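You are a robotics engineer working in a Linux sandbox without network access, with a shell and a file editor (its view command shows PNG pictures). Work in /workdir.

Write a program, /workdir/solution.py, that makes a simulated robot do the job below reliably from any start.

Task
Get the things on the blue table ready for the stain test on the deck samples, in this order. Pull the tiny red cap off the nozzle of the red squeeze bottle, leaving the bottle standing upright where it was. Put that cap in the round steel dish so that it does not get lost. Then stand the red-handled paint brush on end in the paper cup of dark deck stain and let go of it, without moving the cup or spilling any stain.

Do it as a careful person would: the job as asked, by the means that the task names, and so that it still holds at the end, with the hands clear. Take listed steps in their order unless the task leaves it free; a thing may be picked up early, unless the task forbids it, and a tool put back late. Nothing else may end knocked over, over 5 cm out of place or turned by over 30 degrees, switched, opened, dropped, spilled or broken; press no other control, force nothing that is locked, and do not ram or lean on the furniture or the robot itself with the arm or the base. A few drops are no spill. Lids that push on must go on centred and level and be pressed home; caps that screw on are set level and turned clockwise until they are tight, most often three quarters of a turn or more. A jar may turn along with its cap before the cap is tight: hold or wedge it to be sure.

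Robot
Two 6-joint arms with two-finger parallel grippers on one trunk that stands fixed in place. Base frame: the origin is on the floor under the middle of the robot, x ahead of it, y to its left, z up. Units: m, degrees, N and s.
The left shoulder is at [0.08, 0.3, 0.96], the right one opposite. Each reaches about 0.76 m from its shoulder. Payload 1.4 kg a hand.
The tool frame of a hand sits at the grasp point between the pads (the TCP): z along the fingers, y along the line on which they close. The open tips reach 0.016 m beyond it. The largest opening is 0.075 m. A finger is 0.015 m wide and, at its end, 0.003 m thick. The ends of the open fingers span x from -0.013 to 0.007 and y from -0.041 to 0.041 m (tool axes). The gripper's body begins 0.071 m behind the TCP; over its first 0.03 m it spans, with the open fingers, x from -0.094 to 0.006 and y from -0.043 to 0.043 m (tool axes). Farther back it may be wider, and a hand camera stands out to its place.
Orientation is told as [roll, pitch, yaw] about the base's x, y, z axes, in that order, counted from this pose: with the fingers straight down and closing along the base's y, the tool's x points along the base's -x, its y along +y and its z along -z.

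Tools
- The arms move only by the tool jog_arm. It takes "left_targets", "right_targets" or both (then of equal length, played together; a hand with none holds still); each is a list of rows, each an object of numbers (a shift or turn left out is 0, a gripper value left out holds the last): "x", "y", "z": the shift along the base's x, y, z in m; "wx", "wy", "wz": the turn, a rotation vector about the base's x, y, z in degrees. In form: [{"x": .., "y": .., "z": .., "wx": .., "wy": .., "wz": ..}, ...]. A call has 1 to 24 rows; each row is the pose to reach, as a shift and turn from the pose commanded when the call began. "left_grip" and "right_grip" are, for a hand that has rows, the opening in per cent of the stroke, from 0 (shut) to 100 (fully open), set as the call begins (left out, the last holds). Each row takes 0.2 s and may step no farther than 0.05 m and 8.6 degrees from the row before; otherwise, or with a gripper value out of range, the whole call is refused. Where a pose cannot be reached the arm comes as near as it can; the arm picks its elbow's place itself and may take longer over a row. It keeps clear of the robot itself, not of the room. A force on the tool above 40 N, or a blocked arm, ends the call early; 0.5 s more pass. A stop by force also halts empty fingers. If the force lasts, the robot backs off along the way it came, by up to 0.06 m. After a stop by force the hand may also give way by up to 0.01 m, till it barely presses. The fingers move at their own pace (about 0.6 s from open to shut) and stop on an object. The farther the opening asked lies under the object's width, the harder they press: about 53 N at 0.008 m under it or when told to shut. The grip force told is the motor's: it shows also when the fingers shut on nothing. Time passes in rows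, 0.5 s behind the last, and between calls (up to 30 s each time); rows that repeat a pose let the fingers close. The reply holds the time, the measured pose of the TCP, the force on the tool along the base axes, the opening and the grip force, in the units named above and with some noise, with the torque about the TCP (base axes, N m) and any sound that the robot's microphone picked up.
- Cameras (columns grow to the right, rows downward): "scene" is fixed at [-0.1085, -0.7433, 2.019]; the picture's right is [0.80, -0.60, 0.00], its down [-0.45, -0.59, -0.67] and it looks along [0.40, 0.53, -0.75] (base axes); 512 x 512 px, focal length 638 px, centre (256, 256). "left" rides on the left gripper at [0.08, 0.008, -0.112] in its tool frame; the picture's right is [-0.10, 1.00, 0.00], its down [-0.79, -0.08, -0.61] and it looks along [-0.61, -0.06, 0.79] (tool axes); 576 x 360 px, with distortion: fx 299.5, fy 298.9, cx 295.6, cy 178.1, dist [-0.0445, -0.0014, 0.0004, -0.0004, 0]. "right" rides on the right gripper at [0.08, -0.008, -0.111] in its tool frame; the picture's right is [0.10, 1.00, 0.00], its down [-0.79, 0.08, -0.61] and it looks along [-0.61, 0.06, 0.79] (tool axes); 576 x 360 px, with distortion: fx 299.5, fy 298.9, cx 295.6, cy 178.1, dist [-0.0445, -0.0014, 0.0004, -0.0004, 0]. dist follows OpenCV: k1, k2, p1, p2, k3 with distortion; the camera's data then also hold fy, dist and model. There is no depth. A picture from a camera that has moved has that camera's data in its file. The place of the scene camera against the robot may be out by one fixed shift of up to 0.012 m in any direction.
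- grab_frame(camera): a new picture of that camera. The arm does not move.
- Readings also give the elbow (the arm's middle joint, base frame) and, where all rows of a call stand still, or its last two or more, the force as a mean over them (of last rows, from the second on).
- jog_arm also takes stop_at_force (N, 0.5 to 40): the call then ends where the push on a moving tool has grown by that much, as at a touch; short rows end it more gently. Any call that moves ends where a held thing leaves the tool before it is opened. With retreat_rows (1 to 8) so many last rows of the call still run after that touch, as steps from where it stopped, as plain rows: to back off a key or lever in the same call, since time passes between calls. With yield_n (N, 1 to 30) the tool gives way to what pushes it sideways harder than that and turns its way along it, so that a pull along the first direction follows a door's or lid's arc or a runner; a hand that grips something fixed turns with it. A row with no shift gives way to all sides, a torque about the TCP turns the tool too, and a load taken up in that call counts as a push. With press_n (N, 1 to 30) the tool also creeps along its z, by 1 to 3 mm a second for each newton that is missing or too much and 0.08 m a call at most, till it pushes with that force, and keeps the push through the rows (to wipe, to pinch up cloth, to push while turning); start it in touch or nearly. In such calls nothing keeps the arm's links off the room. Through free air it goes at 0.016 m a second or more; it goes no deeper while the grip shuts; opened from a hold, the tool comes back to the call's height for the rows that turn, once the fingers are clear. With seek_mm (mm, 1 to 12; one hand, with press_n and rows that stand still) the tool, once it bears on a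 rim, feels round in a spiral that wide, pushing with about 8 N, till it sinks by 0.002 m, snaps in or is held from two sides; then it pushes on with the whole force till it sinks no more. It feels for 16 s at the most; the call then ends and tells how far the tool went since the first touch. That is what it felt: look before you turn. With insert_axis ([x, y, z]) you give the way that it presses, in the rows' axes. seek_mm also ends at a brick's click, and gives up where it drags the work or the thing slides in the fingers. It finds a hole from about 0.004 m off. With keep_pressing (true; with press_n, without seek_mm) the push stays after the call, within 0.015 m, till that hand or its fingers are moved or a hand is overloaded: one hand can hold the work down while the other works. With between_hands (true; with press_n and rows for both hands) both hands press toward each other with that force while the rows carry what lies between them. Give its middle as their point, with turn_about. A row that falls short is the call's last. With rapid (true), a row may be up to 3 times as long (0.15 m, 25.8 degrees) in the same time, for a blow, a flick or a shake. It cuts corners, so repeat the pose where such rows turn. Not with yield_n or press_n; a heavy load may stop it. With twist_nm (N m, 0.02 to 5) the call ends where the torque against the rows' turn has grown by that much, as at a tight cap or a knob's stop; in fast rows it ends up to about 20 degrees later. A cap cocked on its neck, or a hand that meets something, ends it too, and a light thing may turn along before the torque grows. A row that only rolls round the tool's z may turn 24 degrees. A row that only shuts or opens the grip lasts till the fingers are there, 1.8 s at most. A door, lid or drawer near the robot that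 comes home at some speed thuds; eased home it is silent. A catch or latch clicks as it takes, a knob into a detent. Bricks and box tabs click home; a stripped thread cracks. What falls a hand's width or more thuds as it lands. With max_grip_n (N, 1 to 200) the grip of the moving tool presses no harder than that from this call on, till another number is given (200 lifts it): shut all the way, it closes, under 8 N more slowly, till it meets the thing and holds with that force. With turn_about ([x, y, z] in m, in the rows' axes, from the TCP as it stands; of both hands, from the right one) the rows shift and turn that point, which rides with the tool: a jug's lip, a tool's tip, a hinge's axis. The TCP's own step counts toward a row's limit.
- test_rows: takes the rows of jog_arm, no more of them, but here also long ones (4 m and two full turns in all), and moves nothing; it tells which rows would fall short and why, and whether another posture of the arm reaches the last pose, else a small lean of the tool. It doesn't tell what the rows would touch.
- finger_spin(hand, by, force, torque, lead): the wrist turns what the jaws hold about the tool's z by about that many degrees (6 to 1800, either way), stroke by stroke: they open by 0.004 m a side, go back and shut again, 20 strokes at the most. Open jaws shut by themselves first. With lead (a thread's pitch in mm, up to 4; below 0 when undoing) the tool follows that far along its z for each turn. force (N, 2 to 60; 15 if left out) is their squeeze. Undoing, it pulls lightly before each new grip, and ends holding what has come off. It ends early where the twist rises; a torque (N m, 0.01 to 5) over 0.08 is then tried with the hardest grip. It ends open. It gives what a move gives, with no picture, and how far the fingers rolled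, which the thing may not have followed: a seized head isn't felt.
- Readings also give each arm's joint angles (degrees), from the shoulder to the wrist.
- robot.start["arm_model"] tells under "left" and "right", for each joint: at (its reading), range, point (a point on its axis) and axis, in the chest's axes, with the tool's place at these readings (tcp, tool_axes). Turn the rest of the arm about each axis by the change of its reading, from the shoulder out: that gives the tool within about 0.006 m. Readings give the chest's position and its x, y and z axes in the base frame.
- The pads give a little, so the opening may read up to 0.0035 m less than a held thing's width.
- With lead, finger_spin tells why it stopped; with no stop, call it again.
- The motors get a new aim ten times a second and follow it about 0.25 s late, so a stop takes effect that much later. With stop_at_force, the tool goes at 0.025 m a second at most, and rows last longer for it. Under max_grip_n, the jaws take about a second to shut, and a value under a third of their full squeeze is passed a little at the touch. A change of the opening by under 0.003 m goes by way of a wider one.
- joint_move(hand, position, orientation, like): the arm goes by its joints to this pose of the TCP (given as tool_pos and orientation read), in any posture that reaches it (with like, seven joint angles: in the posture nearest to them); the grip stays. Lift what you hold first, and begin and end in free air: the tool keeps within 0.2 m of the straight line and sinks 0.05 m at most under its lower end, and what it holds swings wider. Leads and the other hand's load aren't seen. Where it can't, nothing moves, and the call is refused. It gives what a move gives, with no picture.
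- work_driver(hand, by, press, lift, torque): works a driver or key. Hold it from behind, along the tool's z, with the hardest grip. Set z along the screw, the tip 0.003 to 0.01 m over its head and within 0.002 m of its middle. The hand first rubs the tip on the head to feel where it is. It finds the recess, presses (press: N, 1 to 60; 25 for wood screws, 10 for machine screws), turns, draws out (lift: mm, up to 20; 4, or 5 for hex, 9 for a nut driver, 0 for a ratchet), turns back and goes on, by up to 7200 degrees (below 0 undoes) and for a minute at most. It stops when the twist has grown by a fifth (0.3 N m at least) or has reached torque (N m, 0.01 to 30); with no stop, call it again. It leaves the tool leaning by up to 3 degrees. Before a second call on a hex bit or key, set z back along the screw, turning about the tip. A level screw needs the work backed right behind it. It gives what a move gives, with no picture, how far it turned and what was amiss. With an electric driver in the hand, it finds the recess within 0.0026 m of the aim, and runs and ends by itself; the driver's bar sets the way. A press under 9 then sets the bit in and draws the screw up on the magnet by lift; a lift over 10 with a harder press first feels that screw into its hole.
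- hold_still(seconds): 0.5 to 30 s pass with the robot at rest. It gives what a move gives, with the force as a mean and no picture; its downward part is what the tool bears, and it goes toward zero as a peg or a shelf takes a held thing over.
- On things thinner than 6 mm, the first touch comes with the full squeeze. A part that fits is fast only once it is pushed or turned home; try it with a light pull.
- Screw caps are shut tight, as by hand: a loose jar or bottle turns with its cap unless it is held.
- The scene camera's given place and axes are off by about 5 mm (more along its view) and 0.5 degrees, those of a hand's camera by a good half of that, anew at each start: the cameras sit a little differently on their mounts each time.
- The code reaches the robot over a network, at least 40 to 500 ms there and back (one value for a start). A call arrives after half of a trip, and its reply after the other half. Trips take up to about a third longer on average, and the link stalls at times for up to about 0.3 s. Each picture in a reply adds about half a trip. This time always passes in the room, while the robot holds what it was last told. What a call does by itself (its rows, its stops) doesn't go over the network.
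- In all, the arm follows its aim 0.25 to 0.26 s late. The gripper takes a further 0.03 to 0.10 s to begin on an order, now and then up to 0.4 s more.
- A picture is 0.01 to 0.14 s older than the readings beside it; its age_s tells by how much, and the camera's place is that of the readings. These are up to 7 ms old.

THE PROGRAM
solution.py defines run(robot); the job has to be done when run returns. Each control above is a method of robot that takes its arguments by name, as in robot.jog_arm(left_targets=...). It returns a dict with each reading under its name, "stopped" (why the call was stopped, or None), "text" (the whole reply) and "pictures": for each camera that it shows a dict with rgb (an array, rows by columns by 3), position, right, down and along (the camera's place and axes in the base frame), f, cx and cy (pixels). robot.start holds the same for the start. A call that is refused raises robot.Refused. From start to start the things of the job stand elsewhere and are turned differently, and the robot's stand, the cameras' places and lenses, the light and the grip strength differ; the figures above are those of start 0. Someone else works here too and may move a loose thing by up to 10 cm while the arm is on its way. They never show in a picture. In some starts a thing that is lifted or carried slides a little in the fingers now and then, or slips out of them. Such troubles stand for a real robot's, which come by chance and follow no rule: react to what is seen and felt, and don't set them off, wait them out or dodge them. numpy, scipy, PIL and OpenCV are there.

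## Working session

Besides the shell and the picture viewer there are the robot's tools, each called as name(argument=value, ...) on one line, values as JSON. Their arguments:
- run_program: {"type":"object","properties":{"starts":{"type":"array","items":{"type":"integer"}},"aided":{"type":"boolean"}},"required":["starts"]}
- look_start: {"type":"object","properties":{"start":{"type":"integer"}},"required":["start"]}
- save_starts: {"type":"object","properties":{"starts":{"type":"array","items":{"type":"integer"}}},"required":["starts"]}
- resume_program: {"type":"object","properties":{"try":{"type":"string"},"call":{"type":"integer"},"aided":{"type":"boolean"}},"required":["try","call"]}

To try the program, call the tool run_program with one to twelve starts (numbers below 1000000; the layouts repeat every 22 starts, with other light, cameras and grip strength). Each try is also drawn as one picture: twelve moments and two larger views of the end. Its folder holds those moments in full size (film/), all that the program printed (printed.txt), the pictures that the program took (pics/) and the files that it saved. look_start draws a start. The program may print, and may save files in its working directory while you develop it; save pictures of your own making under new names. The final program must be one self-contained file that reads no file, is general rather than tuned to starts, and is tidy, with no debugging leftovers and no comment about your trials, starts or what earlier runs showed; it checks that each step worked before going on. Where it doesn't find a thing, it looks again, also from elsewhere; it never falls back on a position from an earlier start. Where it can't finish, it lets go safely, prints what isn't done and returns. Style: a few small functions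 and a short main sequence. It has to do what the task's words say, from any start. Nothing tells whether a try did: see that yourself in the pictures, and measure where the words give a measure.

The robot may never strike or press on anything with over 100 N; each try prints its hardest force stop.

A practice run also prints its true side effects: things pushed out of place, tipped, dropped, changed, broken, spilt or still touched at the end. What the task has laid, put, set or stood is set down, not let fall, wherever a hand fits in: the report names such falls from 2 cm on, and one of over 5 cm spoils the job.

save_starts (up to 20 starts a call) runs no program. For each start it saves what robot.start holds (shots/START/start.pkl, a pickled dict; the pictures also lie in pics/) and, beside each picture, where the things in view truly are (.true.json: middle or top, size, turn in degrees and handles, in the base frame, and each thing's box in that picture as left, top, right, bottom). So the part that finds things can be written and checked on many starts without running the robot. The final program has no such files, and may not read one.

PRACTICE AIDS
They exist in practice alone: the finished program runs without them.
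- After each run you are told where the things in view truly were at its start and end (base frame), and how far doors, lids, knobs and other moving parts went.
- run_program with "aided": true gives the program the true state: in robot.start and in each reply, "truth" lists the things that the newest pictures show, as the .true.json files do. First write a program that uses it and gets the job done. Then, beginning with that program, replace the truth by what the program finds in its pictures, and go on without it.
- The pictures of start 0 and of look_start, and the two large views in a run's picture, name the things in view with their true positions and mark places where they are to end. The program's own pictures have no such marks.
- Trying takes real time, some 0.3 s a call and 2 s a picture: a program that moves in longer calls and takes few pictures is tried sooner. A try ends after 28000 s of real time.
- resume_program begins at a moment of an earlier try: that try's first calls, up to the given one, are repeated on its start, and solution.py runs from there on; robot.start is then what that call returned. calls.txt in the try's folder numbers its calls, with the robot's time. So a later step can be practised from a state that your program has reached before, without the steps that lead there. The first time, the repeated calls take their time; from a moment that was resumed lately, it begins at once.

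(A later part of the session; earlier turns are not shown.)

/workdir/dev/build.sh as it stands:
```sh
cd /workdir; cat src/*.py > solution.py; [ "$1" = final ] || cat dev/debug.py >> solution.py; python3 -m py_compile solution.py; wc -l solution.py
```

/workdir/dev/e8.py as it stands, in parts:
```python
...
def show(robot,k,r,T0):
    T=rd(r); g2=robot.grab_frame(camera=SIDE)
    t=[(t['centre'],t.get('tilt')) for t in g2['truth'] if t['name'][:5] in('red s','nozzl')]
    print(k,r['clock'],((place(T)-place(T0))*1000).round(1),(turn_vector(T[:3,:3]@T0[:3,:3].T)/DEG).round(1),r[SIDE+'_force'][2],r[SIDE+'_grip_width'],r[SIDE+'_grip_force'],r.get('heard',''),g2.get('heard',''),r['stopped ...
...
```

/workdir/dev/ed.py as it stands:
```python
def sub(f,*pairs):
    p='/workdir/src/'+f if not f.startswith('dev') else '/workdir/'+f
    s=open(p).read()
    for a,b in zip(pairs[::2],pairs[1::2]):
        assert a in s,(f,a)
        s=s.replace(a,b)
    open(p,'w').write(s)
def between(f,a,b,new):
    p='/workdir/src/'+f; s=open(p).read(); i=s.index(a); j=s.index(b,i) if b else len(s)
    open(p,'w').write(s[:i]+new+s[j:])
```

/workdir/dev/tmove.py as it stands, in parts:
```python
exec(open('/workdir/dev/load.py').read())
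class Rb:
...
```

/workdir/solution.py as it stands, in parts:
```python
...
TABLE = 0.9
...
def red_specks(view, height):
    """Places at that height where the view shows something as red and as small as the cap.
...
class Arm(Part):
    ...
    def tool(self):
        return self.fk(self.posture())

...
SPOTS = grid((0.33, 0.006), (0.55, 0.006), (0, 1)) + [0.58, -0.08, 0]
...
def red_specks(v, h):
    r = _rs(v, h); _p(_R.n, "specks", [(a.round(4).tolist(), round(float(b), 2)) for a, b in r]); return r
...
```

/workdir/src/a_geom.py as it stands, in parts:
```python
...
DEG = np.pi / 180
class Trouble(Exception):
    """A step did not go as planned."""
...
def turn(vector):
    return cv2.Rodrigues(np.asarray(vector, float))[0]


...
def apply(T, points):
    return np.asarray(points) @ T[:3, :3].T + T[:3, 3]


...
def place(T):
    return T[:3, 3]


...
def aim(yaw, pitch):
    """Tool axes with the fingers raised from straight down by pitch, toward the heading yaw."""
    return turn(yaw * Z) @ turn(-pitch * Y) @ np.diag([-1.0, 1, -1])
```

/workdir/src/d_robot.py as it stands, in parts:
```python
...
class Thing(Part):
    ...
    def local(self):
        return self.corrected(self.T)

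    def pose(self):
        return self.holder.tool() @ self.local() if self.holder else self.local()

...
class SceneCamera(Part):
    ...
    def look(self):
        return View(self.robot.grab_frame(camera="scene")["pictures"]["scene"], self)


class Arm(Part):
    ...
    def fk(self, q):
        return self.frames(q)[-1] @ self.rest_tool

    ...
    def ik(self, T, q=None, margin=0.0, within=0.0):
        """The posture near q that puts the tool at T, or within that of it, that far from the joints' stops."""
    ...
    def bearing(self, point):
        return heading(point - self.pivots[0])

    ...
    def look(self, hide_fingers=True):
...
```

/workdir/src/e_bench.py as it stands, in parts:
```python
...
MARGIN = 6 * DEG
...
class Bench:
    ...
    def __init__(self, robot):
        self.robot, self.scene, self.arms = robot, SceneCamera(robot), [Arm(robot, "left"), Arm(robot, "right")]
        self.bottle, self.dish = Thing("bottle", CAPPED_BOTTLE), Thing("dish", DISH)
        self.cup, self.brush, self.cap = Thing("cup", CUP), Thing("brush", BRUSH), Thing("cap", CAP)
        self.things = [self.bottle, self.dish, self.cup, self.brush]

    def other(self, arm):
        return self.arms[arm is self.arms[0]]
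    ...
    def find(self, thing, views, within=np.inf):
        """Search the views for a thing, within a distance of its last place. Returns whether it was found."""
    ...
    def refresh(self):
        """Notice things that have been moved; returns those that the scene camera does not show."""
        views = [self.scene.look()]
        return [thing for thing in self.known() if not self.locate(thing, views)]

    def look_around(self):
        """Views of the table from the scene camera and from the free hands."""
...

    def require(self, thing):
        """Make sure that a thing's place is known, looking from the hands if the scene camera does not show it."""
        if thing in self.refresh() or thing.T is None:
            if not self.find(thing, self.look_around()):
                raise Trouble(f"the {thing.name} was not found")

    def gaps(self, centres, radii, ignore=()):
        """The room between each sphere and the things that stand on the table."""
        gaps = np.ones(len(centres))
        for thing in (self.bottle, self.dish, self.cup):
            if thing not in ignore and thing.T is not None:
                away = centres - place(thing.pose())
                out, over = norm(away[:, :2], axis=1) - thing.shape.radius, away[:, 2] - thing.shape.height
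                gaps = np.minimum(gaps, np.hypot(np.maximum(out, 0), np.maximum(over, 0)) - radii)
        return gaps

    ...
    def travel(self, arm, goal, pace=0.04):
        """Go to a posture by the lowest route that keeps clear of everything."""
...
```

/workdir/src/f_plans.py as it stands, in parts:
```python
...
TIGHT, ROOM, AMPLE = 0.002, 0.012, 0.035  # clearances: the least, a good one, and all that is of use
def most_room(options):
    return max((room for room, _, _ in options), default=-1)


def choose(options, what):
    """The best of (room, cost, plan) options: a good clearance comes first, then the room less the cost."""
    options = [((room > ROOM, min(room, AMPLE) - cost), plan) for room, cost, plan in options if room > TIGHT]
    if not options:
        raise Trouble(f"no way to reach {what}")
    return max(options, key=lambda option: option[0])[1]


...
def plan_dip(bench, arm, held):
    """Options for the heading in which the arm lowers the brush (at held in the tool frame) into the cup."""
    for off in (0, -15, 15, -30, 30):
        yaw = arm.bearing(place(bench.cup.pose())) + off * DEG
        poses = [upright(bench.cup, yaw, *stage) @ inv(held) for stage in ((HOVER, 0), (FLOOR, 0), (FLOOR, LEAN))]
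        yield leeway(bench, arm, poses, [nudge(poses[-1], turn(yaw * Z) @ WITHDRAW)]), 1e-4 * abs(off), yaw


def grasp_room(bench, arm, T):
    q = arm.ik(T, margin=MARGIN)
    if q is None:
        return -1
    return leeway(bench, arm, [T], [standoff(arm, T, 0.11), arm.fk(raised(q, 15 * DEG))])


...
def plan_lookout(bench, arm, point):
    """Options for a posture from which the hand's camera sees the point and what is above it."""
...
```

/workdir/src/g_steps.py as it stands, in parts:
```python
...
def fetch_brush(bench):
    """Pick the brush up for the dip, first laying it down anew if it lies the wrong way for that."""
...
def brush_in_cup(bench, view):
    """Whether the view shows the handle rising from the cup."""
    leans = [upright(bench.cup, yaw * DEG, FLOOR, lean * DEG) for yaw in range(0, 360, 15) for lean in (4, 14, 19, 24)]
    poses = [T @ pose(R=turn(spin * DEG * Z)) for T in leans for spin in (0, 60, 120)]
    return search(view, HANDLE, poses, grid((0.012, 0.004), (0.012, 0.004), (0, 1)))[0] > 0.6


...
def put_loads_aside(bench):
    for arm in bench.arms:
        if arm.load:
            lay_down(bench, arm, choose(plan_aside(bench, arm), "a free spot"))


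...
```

```bash
cd /workdir; cat src/f_plans.py src/g_steps.py; cat dev/debug.py dev/ed.py
```

```text
# ---------------------------------------------------------------- planning

TIGHT, ROOM, AMPLE = 0.002, 0.012, 0.035  # clearances: the least, a good one, and all that is of use


def most_room(options):
    return max((room for room, _, _ in options), default=-1)


def choose(options, what):
    """The best of (room, cost, plan) options: a good clearance comes first, then the room less the cost."""
    options = [((room > ROOM, min(room, AMPLE) - cost), plan) for room, cost, plan in options if room > TIGHT]
    if not options:
        raise Trouble(f"no way to reach {what}")
    return max(options, key=lambda option: option[0])[1]


def leeway(bench, arm, poses, on_the_way=(), ignore=(), at_work=True):
    """The least room that the arm has in these poses and on its way there; little reach to spare counts too."""
    postures = [arm.ik(T, margin=MARGIN) for T in (*poses, *on_the_way)]
    room = bench.room(arm, postures, ignore, at_work)
    return min(room, *(0.008 + 1.5 * arm.slack(q) for q in postures[:len(poses)])) if room > 0 else room


def standoff(arm, T, distance):
    """The pose that points at T's place from that far, leaning no more than the arm's reach needs."""
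    across = turn(arm.bearing(place(T)) * Z) @ Y
    for lean in range(0, 50, 7):
        back = nudge(T, rotation=-lean * DEG * across) @ pose(-distance * Z)
        if arm.ik(back, margin=MARGIN) is not None:
            break
    return back


def cap_approach(bottle, yaw, pitch):
    """Tool poses that close in on the cap from the side; the last has it between the fingertips."""
    at = apply(bottle.pose(), 0.222 * Z) - aim(yaw, pitch) @ [0.001, 0, 0.005]
    ahead = turn(yaw * Z) @ X
    return [pose(at - back * ahead, aim(yaw, pitch - dip * DEG)) for back, dip in ((0.16, 30), (0.08, 15), (0.03, 0), (0, 0))]


def low_over(point, R):
    """The tool pose with axes R that has the lowest corner of the fingertips at a point, for a low grip."""
    return pose(point - R @ [0, 0, 0.016] + 0.0065 * abs(R[2, 0]) * Z + 0.007 * R[:, 2] * [1, 1, 0], R)


def plan_low(bench, arm, point):
    """Options for the tool's axes when the fingertips go down to a point in the dish or on the table."""
    dish = [bench.dish] * bench.in_dish(point)
    for off, pitch in itertools.product(range(-80, 81, 20), (0, 10, 20, 30, 40) if dish else (0, 15, 28, 37, 44)):
        R = aim(arm.bearing(point) + off * DEG, pitch * DEG)
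        T = low_over(point, R)
        yield leeway(bench, arm, [T], [standoff(arm, T, 0.11)], dish), 1e-4 * (abs(off) + abs(pitch - 20)), (arm, R)


def plan_cap(bench):
    """Options for the arm, its heading and its pitch when it pulls the cap."""
    for arm in bench.arms:
        to_dish = most_room(plan_low(bench, arm, bench.dish_floor()))
        for off, pitch in itertools.product((0, -15, 15, -30, 30), (80, 90, 100, 110)):
            yaw = arm.bearing(place(bench.bottle.pose())) + off * DEG
            poses = cap_approach(bench.bottle, yaw, pitch * DEG)
            room = leeway(bench, arm, poses, [nudge(poses[-1], 0.05 * Z)], [bench.bottle], at_work=False)
            yield min(room, to_dish), 1e-4 * (abs(off) + 3 * abs(pitch - 90)), (arm, yaw, pitch * DEG)


def handle_grasp(brush, tilt, flipped=False):
    """The tool pose that grips the lying brush (pose) by its neck, the fingers tilted toward the bristles."""
    yaw = heading(brush[:3, 2])
    R = aim(yaw + np.pi, tilt) if flipped else aim(yaw, -tilt)
    return low_over(apply(brush, 0.15 * Z) * [1, 1, 0] + (TABLE + 0.0005) * Z, R)


def upright(cup, yaw, height, lean=0.0):
    """Pose of the brush with its tip that high over the middle of the cup, leaning toward yaw."""
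    return pose(apply(cup.pose(), height * Z), turn((yaw + np.pi) * Z) @ turn(-lean * Y))


def plan_dip(bench, arm, held):
    """Options for the heading in which the arm lowers the brush (at held in the tool frame) into the cup."""
    for off in (0, -15, 15, -30, 30):
        yaw = arm.bearing(place(bench.cup.pose())) + off * DEG
        poses = [upright(bench.cup, yaw, *stage) @ inv(held) for stage in ((HOVER, 0), (FLOOR, 0), (FLOOR, LEAN))]
        yield leeway(bench, arm, poses, [nudge(poses[-1], turn(yaw * Z) @ WITHDRAW)]), 1e-4 * abs(off), yaw


def grasp_room(bench, arm, T):
    q = arm.ik(T, margin=MARGIN)
    if q is None:
        return -1
    return leeway(bench, arm, [T], [standoff(arm, T, 0.11), arm.fk(raised(q, 15 * DEG))])


def plan_brush(bench, brush):
    """Options for the arm and the tilt with which it takes the brush (pose) to stand it in the cup."""
    for arm, tilt in itertools.product(bench.arms, (0, 7, 14, 24, -7, -14)):
        T = handle_grasp(brush, tilt * DEG)
        room = grasp_room(bench, arm, T)
        if room > 0:
            room = min(room, most_room(plan_dip(bench, arm, inv(T) @ brush)))
            yield room, 2e-4 * abs(tilt - 4) + 0.01 * (arm.side == "left"), (arm, tilt * DEG)


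def plan_turn(bench):
    """Options for laying the brush down again where it can be taken with its bristles toward the hand's camera."""
    grasps = list(itertools.product(bench.arms, np.array([0, -15, 15, -30, 30, -45, 45]) * DEG, (False, True)))
    grasps = [(grasp_room(bench, grasp[0], handle_grasp(bench.brush.pose(), *grasp[1:])), grasp) for grasp in grasps]
    for spot, yaw in itertools.product(grid((0, 1), (0.2, 0.05)) + [0.42, -0.22], (-120, -90, 90, 120)):
        laid = lying(spot, yaw * DEG)
        free = bench.gaps(apply(laid, np.linspace(0, 0.22, 8)[:, None] * Z), 0.04).min()
        if free > ROOM:
            free = min(free, max([min(room, AMPLE) - cost for room, cost, _ in plan_brush(bench, laid)], default=-1))
        for room, (arm, tilt, flipped) in grasps:
            if room > TIGHT and free > ROOM:
                room = min(room, free, grasp_room(bench, arm, handle_grasp(laid, tilt, flipped)))
                yield room, 0.03 * norm(spot - bench.brush.middle()[:2]) + 0.01 * abs(tilt), (arm, tilt, flipped, laid)


def plan_aside(bench, arm):
    """Options for the tool's pose when it lays its load on a free spot of the table."""
    for spot, yaw in itertools.product(grid((0.1, 0.1), (0.3, 0.05)) + [0.47, -0.05], range(0, 360, 45)):
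        if arm.load is bench.brush:
            T = lying(spot, yaw * DEG) @ inv(arm.load.local())
            points = apply(lying(spot, yaw * DEG), np.linspace(0, 0.22, 8)[:, None] * Z)
        else:
            points = np.array([[*spot, TABLE + 0.003]])
            T = low_over(points[0], aim(yaw * DEG, 20 * DEG))
        yield min(bench.gaps(points, 0.03).min(), grasp_room(bench, arm, T)), 0.01 * norm(spot - place(arm.tool())[:2]), T


def plan_lookout(bench, arm, point):
    """Options for a posture from which the hand's camera sees the point and what is above it."""
    for off, pitch, distance in itertools.product((0, -20, 20, -40, 40), (30, 42, 55), (0.33, 0.39, 0.46, 0.54)):
        R = aim(arm.bearing(point) + off * DEG, pitch * DEG)
        eye = point - distance * R @ turn(-27 * DEG * Y) @ Z
        q = arm.ik(pose(eye - R @ place(arm.lens), R), margin=MARGIN)
        sight = bench.gaps(np.linspace(eye, point, 20), 0.02, [bench.cup, bench.dish]).min()
        yield min(bench.room(arm, [q]) - 0.02, sight), 1e-4 * (abs(off) + abs(pitch - 42)) + 0.05 * (distance - 0.33), q


# ---------------------------------------------------------------- the steps

HOVER, FLOOR = 0.14, 0.007  # heights of the brush's tip: clear of the cup's rim, and just over its bottom
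GENTLY = 15  # newtons of grip on the cap
LEAN, WITHDRAW = 11 * DEG, np.array([-0.08, 0, 0.03])
# what shows of the brush, and the height and lean that it goes to next
DIP_STAGES = [(BRUSH, 0.125, 0), (BRUSH, 0.08, 0), (HANDLE, 0.04, 0), (HANDLE, 0.022, LEAN), (HANDLE, FLOOR, LEAN)]


def take_hold(arm, thing, thinnest, thickest):
    """Check that the shut fingers have the thing between them."""
    if not thinnest < arm.width < thickest:
        raise Trouble(f"the fingers missed the {thing.name}")
    thing.put(thing.pose(), arm)
    arm.load = thing


def let_go(arm, width):
    arm.relax()
    thing, arm.load = arm.load, None
    thing.put(thing.pose())
    arm.grip(width)


def lift(arm):
    """Raise the hand, straight up if it reaches."""
    above = nudge(arm.tool(), HOVER * Z)
    if arm.ik(above, arm.posture(), MARGIN) is None:
        arm.follow([raised(arm.posture(), 14 * DEG)], 0.015)
    else:
        arm.move(above)


def reach_down(bench, arm, thing, opening, target):
    """Put the open fingers round a thing on the table, looking again as they near the pose target()."""
    arm.grip(opening)
    bench.travel(arm, arm.ik(standoff(arm, target(), 0.11)))
    bench.watch(thing, arm)
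    arm.move(standoff(arm, target(), 0.035), within=0.005)
    bench.watch(thing, arm)
    arm.move(nudge(target(), 0.008 * Z), within=0.003)
    bench.watch(thing, arm)
    arm.move(target(), pace=0.005, within=0.002)


def set_down(arm, T, width):
    """Lower the load until the tool is at T, and let go of it."""
    arm.move(nudge(T, 0.012 * Z), within=0.004)
    arm.move(T, pace=0.005, within=0.003)
    let_go(arm, width)


def pinch_cap(arm, T):
    """Shut the fingers gently on the cap, clear of the nozzle; its taper tells whether they are low enough."""
    arm.heard = ""
    for drop in (0, 0.003, 0.006):
        if drop:
            arm.grip(0.03)
        arm.settle(nudge(T, -drop * Z), 0.0015, urge=0.04)
        arm.grip(0, GENTLY)
        if arm.width > 0.006 or "pop" in arm.heard:
            return


def nozzle_height(bench, arm):
    """How high over the fingertips the hand's camera shows the nozzle's tip, even if the bottle has come along."""
    bottle = Thing("bottle", BOTTLE, bench.bottle.pose())
    bottle.spread = [0.008] * 3 + [0.03, 0.03, 0]
    fit([arm.look()], [bottle], [bottle])
    return (apply(bottle.pose(), NOZZLE_TIP * Z) - place(arm.tool()))[2]


def tug(bench, arm):
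    """Pull upward by degrees, leaning against the wrist's give, and see that the bottle stays behind."""
    start, parted = arm.tool(), nozzle_height(bench, arm) - 0.003
    give = 120 * DEG * unit(np.cross(start[:3, 2], Z))
    for step in [0.02] + [0.004] * 16:
        risen = (place(arm.tool()) - place(start))[2]
        if risen < 0.006 and not arm.heard.endswith("snap"):
            arm.move(nudge(start, (risen + step) * Z, step * give), pace=0.01)
    if nozzle_height(bench, arm) > parted:
        arm.relax()
        if nozzle_height(bench, arm) > parted:
            let_go(arm, 0.045)
            raise Trouble("the cap did not come off")
    arm.move(nudge(start, 0.03 * Z), within=0.006)


def cap_on_nozzle(bench, view):
    points = apply(inv(view.camera()) @ bench.bottle.pose(), grid(*[(0.002, 0.002)] * 3) + 0.221 * Z)
    return lookup(view.maps["red"], view.project(points)[None]).mean() > 0.3


def pull_cap(bench):
    bottle = bench.bottle
    bench.require(bottle)
    if bench.cap.holder:
        return
    arm, yaw, pitch = choose(plan_cap(bench), "the cap")
    arm.grip(0.045)
    bench.travel(arm, arm.ik(cap_approach(bottle, yaw, pitch)[0]))
    view = bench.watch(bottle, arm)[0]
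    if bottle.shape is BOTTLE and not cap_on_nozzle(bench, view):
        return bench.travel(arm, PARK)
    for stage, within in ((1, 0.005), (2, 0.004), (3, 0.003)):
        arm.move(cap_approach(bottle, yaw, pitch)[stage], within=within)
        bench.watch(bottle, arm)
    pinch_cap(arm, cap_approach(bottle, yaw, pitch)[3])
    bottle.shape = BOTTLE
    bench.cap.put(bottle.pose() @ pose(NOZZLE_TIP * Z))
    take_hold(arm, bench.cap, 0.004, 0.012)
    tug(bench, arm)
    arm.move(nudge(cap_approach(bottle, yaw, pitch)[2], 0.02 * Z))
    arm.move(cap_approach(bottle, yaw, pitch)[0])
    bench.watch(bottle, arm)


def cap_in_dish(bench, views):
    return any(bench.in_dish(spot) for view in views for spot, _ in red_specks(view, bench.dish_floor()[2]))


def recover_cap(bench, views):
    """Pick the cap up from where the views show it on the table; if they do not, look at the nozzle again."""
    specks = [speck for view in views for speck in red_specks(view, TABLE + 0.004)]
    specks = [(spot, bare) for spot, bare in specks if bare > 0.5 and norm(SPOTS[:, :2] - spot[:2], axis=1).min() < 0.05]
    if not specks:
        pull_cap(bench)
        if not bench.cap.holder:
            raise Trouble("the cap was not found")
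        return
    spot = max(specks, key=lambda a: sum(bare ** 4 for spot, bare in specks if norm(spot - a[0]) < 0.02))[0]
    bench.cap.put(pose(spot))
    arm, R = choose((option for arm in bench.arms for option in plan_low(bench, arm, spot)), "the cap")
    reach_down(bench, arm, bench.cap, 0.035, lambda: low_over(place(bench.cap.pose()) - 0.006 * Z, R))
    arm.grip(0, GENTLY)
    take_hold(arm, bench.cap, 0.004, 0.016)
    lift(arm)


def put_cap_in_dish(bench):
    bench.require(bench.dish)
    if not bench.cap.holder:
        views = bench.look_around()
        if cap_in_dish(bench, views):
            return
        recover_cap(bench, views)
    arm, R = choose(plan_low(bench, bench.cap.holder, bench.dish_floor()), "the dish")
    bench.travel(arm, arm.ik(standoff(arm, low_over(bench.dish_floor(), R), 0.11)), 0.025)
    bench.watch(bench.dish, arm)
    set_down(arm, low_over(bench.dish_floor(), R), 0.04)
    arm.move(standoff(arm, arm.tool(), 0.11))
    if not cap_in_dish(bench, bench.watch(bench.dish, arm)):
        raise Trouble("the cap is not seen in the dish")
    bench.travel(arm, PARK)


def pick_brush(bench, arm, tilt, flipped=False):
    reach_down(bench, arm, bench.brush, HALF_OPEN, lambda: handle_grasp(bench.brush.pose(), tilt, flipped))
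    arm.grip(0)
    take_hold(arm, bench.brush, 0.014, 0.034)
    lift(arm)


def lay_down(bench, arm, T):
    bench.travel(arm, arm.ik(standoff(arm, T, 0.11)), 0.025)
    set_down(arm, T, HALF_OPEN)
    lift(arm)
    bench.travel(arm, PARK)


def turn_brush(bench, arm, tilt, flipped, laid):
    pick_brush(bench, arm, tilt, flipped)
    lay_down(bench, arm, laid @ inv(bench.brush.local()))
    bench.brush.put(laid)
    bench.require(bench.brush)


def fetch_brush(bench):
    """Pick the brush up for the dip, first laying it down anew if it lies the wrong way for that."""
    bench.require(bench.brush)
    room = most_room(plan_brush(bench, bench.brush.pose()))
    turns = list(plan_turn(bench)) if room < ROOM else []
    if most_room(turns) > room:
        turn_brush(bench, *choose(turns, "the brush"))
    pick_brush(bench, *choose(plan_brush(bench, bench.brush.pose()), "the brush"))


def dip_brush(bench):
    """Lower the held brush into the cup while the other hand's camera and the scene camera watch both."""
    brush, cup, arm = bench.brush, bench.cup, bench.brush.holder
    watcher = bench.other(arm)
    bench.refresh()
    yaw = choose(plan_dip(bench, arm, brush.local()), "the cup")

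    def target(height, lean=0.0):
        return upright(cup, yaw, height, lean) @ inv(brush.local())

    bench.travel(arm, arm.ik(target(HOVER)), 0.025)
    watcher.grip(OPEN)
    bench.travel(watcher, choose(plan_lookout(bench, watcher, apply(cup.pose(), 0.11 * Z)), "a view of the cup"))
    for stage, (shape, height, lean) in enumerate(DIP_STAGES):
        views, brush.shape = bench.watch(cup, watcher, arm_moved=stage == 0) + [arm.look()], shape
        seen, brush.shape = bench.locate(brush, views, arm), BRUSH
        if not seen:
            raise Trouble("the brush is not seen over the cup")
        arm.move(target(height, lean), pace=0.008, within=0.002)
    let_go(arm, OPEN)
    brush.put(None)
    arm.move(nudge(arm.tool(), turn(yaw * Z) @ WITHDRAW))
    bench.travel(arm, PARK)
    return bench.watch(cup, watcher)


def brush_in_cup(bench, view):
    """Whether the view shows the handle rising from the cup."""
    leans = [upright(bench.cup, yaw * DEG, FLOOR, lean * DEG) for yaw in range(0, 360, 15) for lean in (4, 14, 19, 24)]
    poses = [T @ pose(R=turn(spin * DEG * Z)) for T in leans for spin in (0, 60, 120)]
    return search(view, HANDLE, poses, grid((0.012, 0.004), (0.012, 0.004), (0, 1)))[0] > 0.6


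def stand_brush(bench):
    if not bench.brush.holder:
        if bench.brush.T is None and brush_in_cup(bench, bench.scene.look()):
            return
        fetch_brush(bench)
    if not any(brush_in_cup(bench, view) for view in dip_brush(bench)):
        raise Trouble("the brush is not seen standing in the cup")


def stand_clear(bench):
    """Lift the hands away from the things, and park those that hold nothing."""
    for arm in bench.arms:
        if not arm.load and arm.width < 0.04:
            arm.grip(0.045)
        if bench.room(arm, [arm.posture()]) < 0.03:
            lift(arm)
    for arm in bench.arms:
        if not arm.load and norm(arm.posture() - PARK) > 0.2:
            bench.travel(arm, PARK)


def put_loads_aside(bench):
    for arm in bench.arms:
        if arm.load:
            lay_down(bench, arm, choose(plan_aside(bench, arm), "a free spot"))


def achieve(bench, step, name, tries):
    """Take a step, standing clear and starting it afresh after any trouble. Returns whether it worked."""
    for tried in range(tries):
        try:
            if tried:
                stand_clear(bench)
            step(bench)
            return True
        except (Trouble, bench.robot.Refused) as trouble:
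            print(f"Could not yet {name}: {trouble}.")
    return False


def run(robot):
    bench = Bench(robot)
    steps = [(Bench.survey, "look over the table"), (pull_cap, "pull the cap off the bottle"),
             (put_cap_in_dish, "put the cap in the dish"), (stand_brush, "stand the brush in the cup")]
    while steps and achieve(bench, *steps[0], tries=6):
        steps.pop(0)
    achieve(bench, stand_clear, "clear the hands", tries=2)
    achieve(bench, put_loads_aside, "lay down what is held", tries=2)
    print("Not done: " + ", ".join(name for _, name in steps) + "." if steps else "All done.")


import pickle, sys, traceback
np.set_printoptions(precision=2, suppress=True, linewidth=200)
_LOG = []
_F = open("trace.txt", "w")
def _p(*a): print(*a, file=_F, flush=True)
def _who(n=2):
    f = sys._getframe(n); names = []
    while f and f.f_code.co_name != "_run": names.append(f.f_code.co_name); f = f.f_back
    return "/".join(n for n in names[::-1] if n[0] not in "_<" and n not in ("run", "achieve"))
def _bare(r): return dict(r, pictures={c: {a: b for a, b in p.items() if a != "rgb"} for c, p in r.get("pictures", {}).items()})
class _Proxy:
    def __init__(s, r): s.r, s.start, s.Refused, s.n, s.last = r, r.start, r.Refused, 0, r.start; _LOG.append(("start", {}, _bare(r.start)))
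    def __getattr__(s, name):
        def call(**k):
            r = getattr(s.r, name)(**k); s.n += 1; _LOG.append((name, k, _bare(r)))
            if "clock" in r: s.last = r
            odd = {a: b for a, b in r.items() if a in ("heard", "stopped") and b or "reach" in a}
            if odd: _p(s.n, "!!", _who(), odd)
            return r
        return call
_fit, _move, _grip, _run, _init = fit, Arm.move, Arm.grip, run, Trouble.__init__
def fit(views, things, parts, slack=12):
    m0 = [t.middle() for t in things]
    r = _fit(views, things, parts, slack)
    _p(_R.n, _who(), [t.name for t in things], r.round(2).tolist(), "d", [((t.middle() - m) * 1000).round(1).tolist() for t, m in zip(things, m0)],
       *[(p.error / DEG).round(1) for p in parts if isinstance(p, Arm)], *[(p.error[:3] * 1000).round(1) for p in parts if type(p) in (Part, SceneCamera)],
       *[t.middle().round(4).tolist() for t in things if len(views) > 3], *[((p.error[:3]*1000).round(1), (p.error[3:]/DEG).round(1)) for p in things if p.holder and p.name != "finger"])
    return r
def move(s, T, *a, **k):
    n = _R.n; _move(s, T, *a, **k)
    _p(_R.n, _who().replace("achieve/", ""), s.side, "calls", _R.n - n, "miss", ((place(s.tool()) - place(T)) * 1000).round(1), (turn_vector(s.tool()[:3, :3] @ T[:3, :3].T) / DEG).round(1), "F", _R.last[s.side + "_force"], "t", _R.last["clock"], "w", s.width)
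def grip(s, w, *a, **k):
    _grip(s, w, *a, **k); _p(_R.n, _who(), s.side, "grip", w, s.width, _R.last[s.side + "_grip_force"])
_bic, _rs = brush_in_cup, red_specks
def brush_in_cup(b, v):
    r = _bic(b, v); _p(_R.n, "brush_in_cup", r); return r
_con = cap_on_nozzle
def cap_on_nozzle(b, v):
    r = _con(b, v); _p(_R.n, "cap_on_nozzle", r); return r
def red_specks(v, h):
    r = _rs(v, h); _p(_R.n, "specks", [(a.round(4).tolist(), round(float(b), 2)) for a, b in r]); return r
_nh, _relax, _settle = nozzle_height, Arm.relax, Arm.settle
def nozzle_height(b, a):
    r = _nh(b, a); _p(_R.n, "nozzle_height", round(r * 1000, 1), "z", round(place(a.tool())[2] * 1000, 1)); return r
def relax(s):
    d = difference(s.command, s.fk(s.angles)); T = s.tool(); _relax(s)
    _p(_R.n, _who(), "relax lead", (d[0] * 1000).round(1), (d[1] / DEG).round(1), "moved", (difference(s.tool(), T)[0] * 1000).round(1))
def settle(s, T, *a, **k):
    n = _R.n; _settle(s, T, *a, **k)
    if k: _p(_R.n, _who(), s.side, "calls", _R.n - n, "miss", ((place(s.tool()) - place(T)) * 1000).round(1))
Arm.relax, Arm.settle = relax, settle
def _trouble(s, *a):
    _init(s, *a); _p(_R.n, "TROUBLE", _who(), *a); print("at call", _R.n, end=": ")
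Arm.move, Arm.grip, Trouble.__init__ = move, grip, _trouble
def run(robot):
    global _R
    _R = _Proxy(robot)
    try: _run(_R)
    except Exception: traceback.print_exc(file=sys.stdout, limit=-4)
    finally:
        if type(robot).__name__ != "Replay": pickle.dump(_LOG, open("log.pkl", "wb"))
def sub(f,*pairs):
    p='/workdir/src/'+f if not f.startswith('dev') else '/workdir/'+f
    s=open(p).read()
    for a,b in zip(pairs[::2],pairs[1::2]):
        assert a in s,(f,a)
        s=s.replace(a,b)
    open(p,'w').write(s)
def between(f,a,b,new):
    p='/workdir/src/'+f; s=open(p).read(); i=s.index(a); j=s.index(b,i) if b else len(s)
    open(p,'w').write(s[:i]+new+s[j:])
```

```bash
cd /workdir; cp -r src /tmp/src_039pre; cat > /tmp/e.py <<'EOF'
import sys; sys.path.insert(0,'/workdir/dev')
from ed import *
between('e_bench.py','    def require(self','    def gaps(','''    def require(self, *things):
        """Make sure of the things' places, looking from the hands for any that the scene camera does not show."""
        unseen = self.refresh()
        missing = [thing for thing in things if thing in unseen or thing.T is None]
        views = self.look_around() if missing else []
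        for thing in missing:
            if not self.find(thing, views):
                raise Trouble(f"the {thing.name} was not found")

''')
sub('e_bench.py','''        self.things = [self.bottle, self.dish, self.cup, self.brush]
''','''        self.things = [self.bottle, self.dish, self.cup, self.brush]
        self.used_lookouts = []
''')
sub('g_steps.py','''    bench.require(bottle)
    if bench.cap.holder:
        return
''','''    if bench.cap.holder:
        return
    bench.require(bottle, bench.dish)
''',
'''    bench.require(bench.brush)
    room = most''','''    bench.require(bench.brush, bench.cup)
    room = most''',
'''    bench.travel(watcher, choose(plan_lookout(bench, watcher, apply(cup.pose(), 0.11 * Z)), "a view of the cup"))
''','''    lookout = choose(plan_lookout(bench, watcher, apply(cup.pose(), 0.11 * Z)), "a view of the cup")
    bench.used_lookouts.append(lookout)
    bench.travel(watcher, lookout)
''',
'''def stand_brush(bench):
    if not bench.brush.holder:
        if bench.brush.T is None and brush_in_cup(bench, bench.scene.look()):
            return
        fetch_brush(bench)
''','''def stand_brush(bench):
    brush = bench.brush
    if brush.holder and most_room(plan_dip(bench, brush.holder, brush.local())) <= TIGHT:
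        put_loads_aside(bench)
    if not brush.holder:
        bench.require(bench.cup)
        if brush.T is None and brush_in_cup(bench, bench.scene.look()):
            return
        fetch_brush(bench)
''',
'''    bench.require(bench.brush, bench.cup)
    room = most''','''    bench.require(bench.brush)
    room = most''')
between('f_plans.py','def plan_lookout',None,'''def plan_lookout(bench, arm, point):
    """Options for a posture from which the hand's camera sees the point and what is above it, a fresh one first."""
    for off, pitch, distance in itertools.product((0, -20, 20, -40, 40), (30, 42, 55), (0.33, 0.39, 0.46, 0.54)):
        R = aim(arm.bearing(point) + off * DEG, pitch * DEG)
        eye = point - distance * R @ turn(-27 * DEG * Y) @ Z
        q = arm.ik(pose(eye - R @ place(arm.lens), R), margin=MARGIN)
        if q is not None:
            sight = bench.gaps(np.linspace(eye, point, 20), 0.02, [bench.cup, bench.dish]).min()
            used = sum(norm(place(arm.fk(q)) - place(arm.fk(old))) < 0.08 for old in bench.used_lookouts)
            cost = 1e-4 * (abs(off) + abs(pitch - 42)) + 0.05 * (distance - 0.33) + 0.02 * used
            yield min(bench.room(arm, [q]) - 0.02, sight), cost, q


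''')
EOF
python3 /tmp/e.py; sh dev/build.sh; awk 'length>120{print FILENAME": "FNR": "length}' src/*.py; cat dev/sum.py; cat dev/dip.py
```

```text
1247 solution.py
src/f_plans.py: 39: 126
src/f_plans.py: 128: 122
src/g_steps.py: 125: 121
import sys,glob,re
for d in sorted(glob.glob(sys.argv[1])):
    L=open(d+'/trace.txt').read().split('\n'); o=[]
    for i,l in enumerate(L):
        if 'pinch_cap' in l and ' calls ' in l: o.append('pinch%s miss%s'%(re.search(r'calls (\d+)',l)[1],re.search(r'miss (\[.*?\])',l)[1].replace(' ',',').replace(',,',',')))
        if 'grip 0 ' in l: o.append('w%.1f/%.0fN'%(float(l.split()[-2])*1000,float(l.split()[-1])))
        if '/tug' in l and ' calls ' in l: o.append('.')
        if ' nozzle_height ' in l and ' z ' in l: o.append('N%s@%s'%(l.split()[2],l.split()[4][2:]))
        if 'relax lead' in l: o.append('lead%.0f'%float(re.search(r'lead \[(.*?)\]',l)[1].split()[2]))
        if '!!' in l: o.append(str(re.findall(r"'heard': '(.*?)'",l))+('STOP' if 'stopped' in l else ''))
        if 'TROUBLE' in l: o.append('<'+' '.join(l.split()[3:])+'>')
    print(d[5:],' '.join(o).replace('. ','.'))
import glob,re,sys
for d in sorted(glob.glob(sys.argv[1])):
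    L=[l for l in open(d+'/trace.txt') if 'dip_brush' in l]
    cup=[l for l in L if "watch/locate ['cup']" in l]; br=[l for l in L if "dip_brush/locate ['brush']" in l]; mv=[l for l in L if 'dip_brush right calls' in l or 'dip_brush left calls' in l]
    print(d[5:],'cup',[re.search(r'\[\[(.*?)\]',l)[1] for l in cup],'dxy',[round(sum(float(x)**2 for x in re.search(r'd \[\[(.*?)\]\]',l)[1].split(','))**.5,1) for l in cup],'br',[re.search(r'\[\[(.*?)\]',l)[1] for l in br],'dz',[float(re.search(r'd \[\[(.*?)\]\]',l)[1].split(',')[2]) for l in br],'miss',[float(re.search(r'miss \[(.*?)\]',l)[1].split()[2]) for l in mv],[re.search(r'lead \[(.*?)\]',l)[1].split()[2] for l in L if 'lead' in l])
```

```bash
cd /workdir; cat > /tmp/e.py <<'EOF'
import sys; sys.path.insert(0,'/workdir/dev')
from ed import *
sub('f_plans.py','''    ahead = turn(yaw * Z) @ X
    return [pose(at - back * ahead, aim(yaw, pitch - dip * DEG)) for back, dip in ((0.16, 30), (0.08, 15), (0.03, 0), (0, 0))]
''','''    stages = [(0.16, 30 * DEG), (0.08, 15 * DEG), (0.03, 0), (0, 0)]
    return [pose(at - back * turn(yaw * Z) @ X, aim(yaw, pitch - dip)) for back, dip in stages]
''',
'''        yield min(bench.gaps(points, 0.03).min(), grasp_room(bench, arm, T)), 0.01 * norm(spot - place(arm.tool())[:2]), T
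''','''        room = min(bench.gaps(points, 0.03).min(), grasp_room(bench, arm, T))
        yield room, 0.01 * norm(spot - place(arm.tool())[:2]), T
''')
sub('g_steps.py','''    specks = [speck for view in views for speck in red_specks(view, TABLE + 0.004)]
    specks = [(spot, bare) for spot, bare in specks if bare > 0.5 and norm(SPOTS[:, :2] - spot[:2], axis=1).min() < 0.05]
''','''    specks = [(spot, bare) for view in views for spot, bare in red_specks(view, TABLE + 0.004)
              if bare > 0.5 and norm(SPOTS[:, :2] - spot[:2], axis=1).min() < 0.05]
''')
EOF
python3 /tmp/e.py; sh dev/build.sh; awk 'length>120{print FILENAME": "FNR": "length}' src/*.py; python3 -m pyflakes solution.py 2>&1 | head
```

```text
1248 solution.py
python3.13: No module named pyflakes
```

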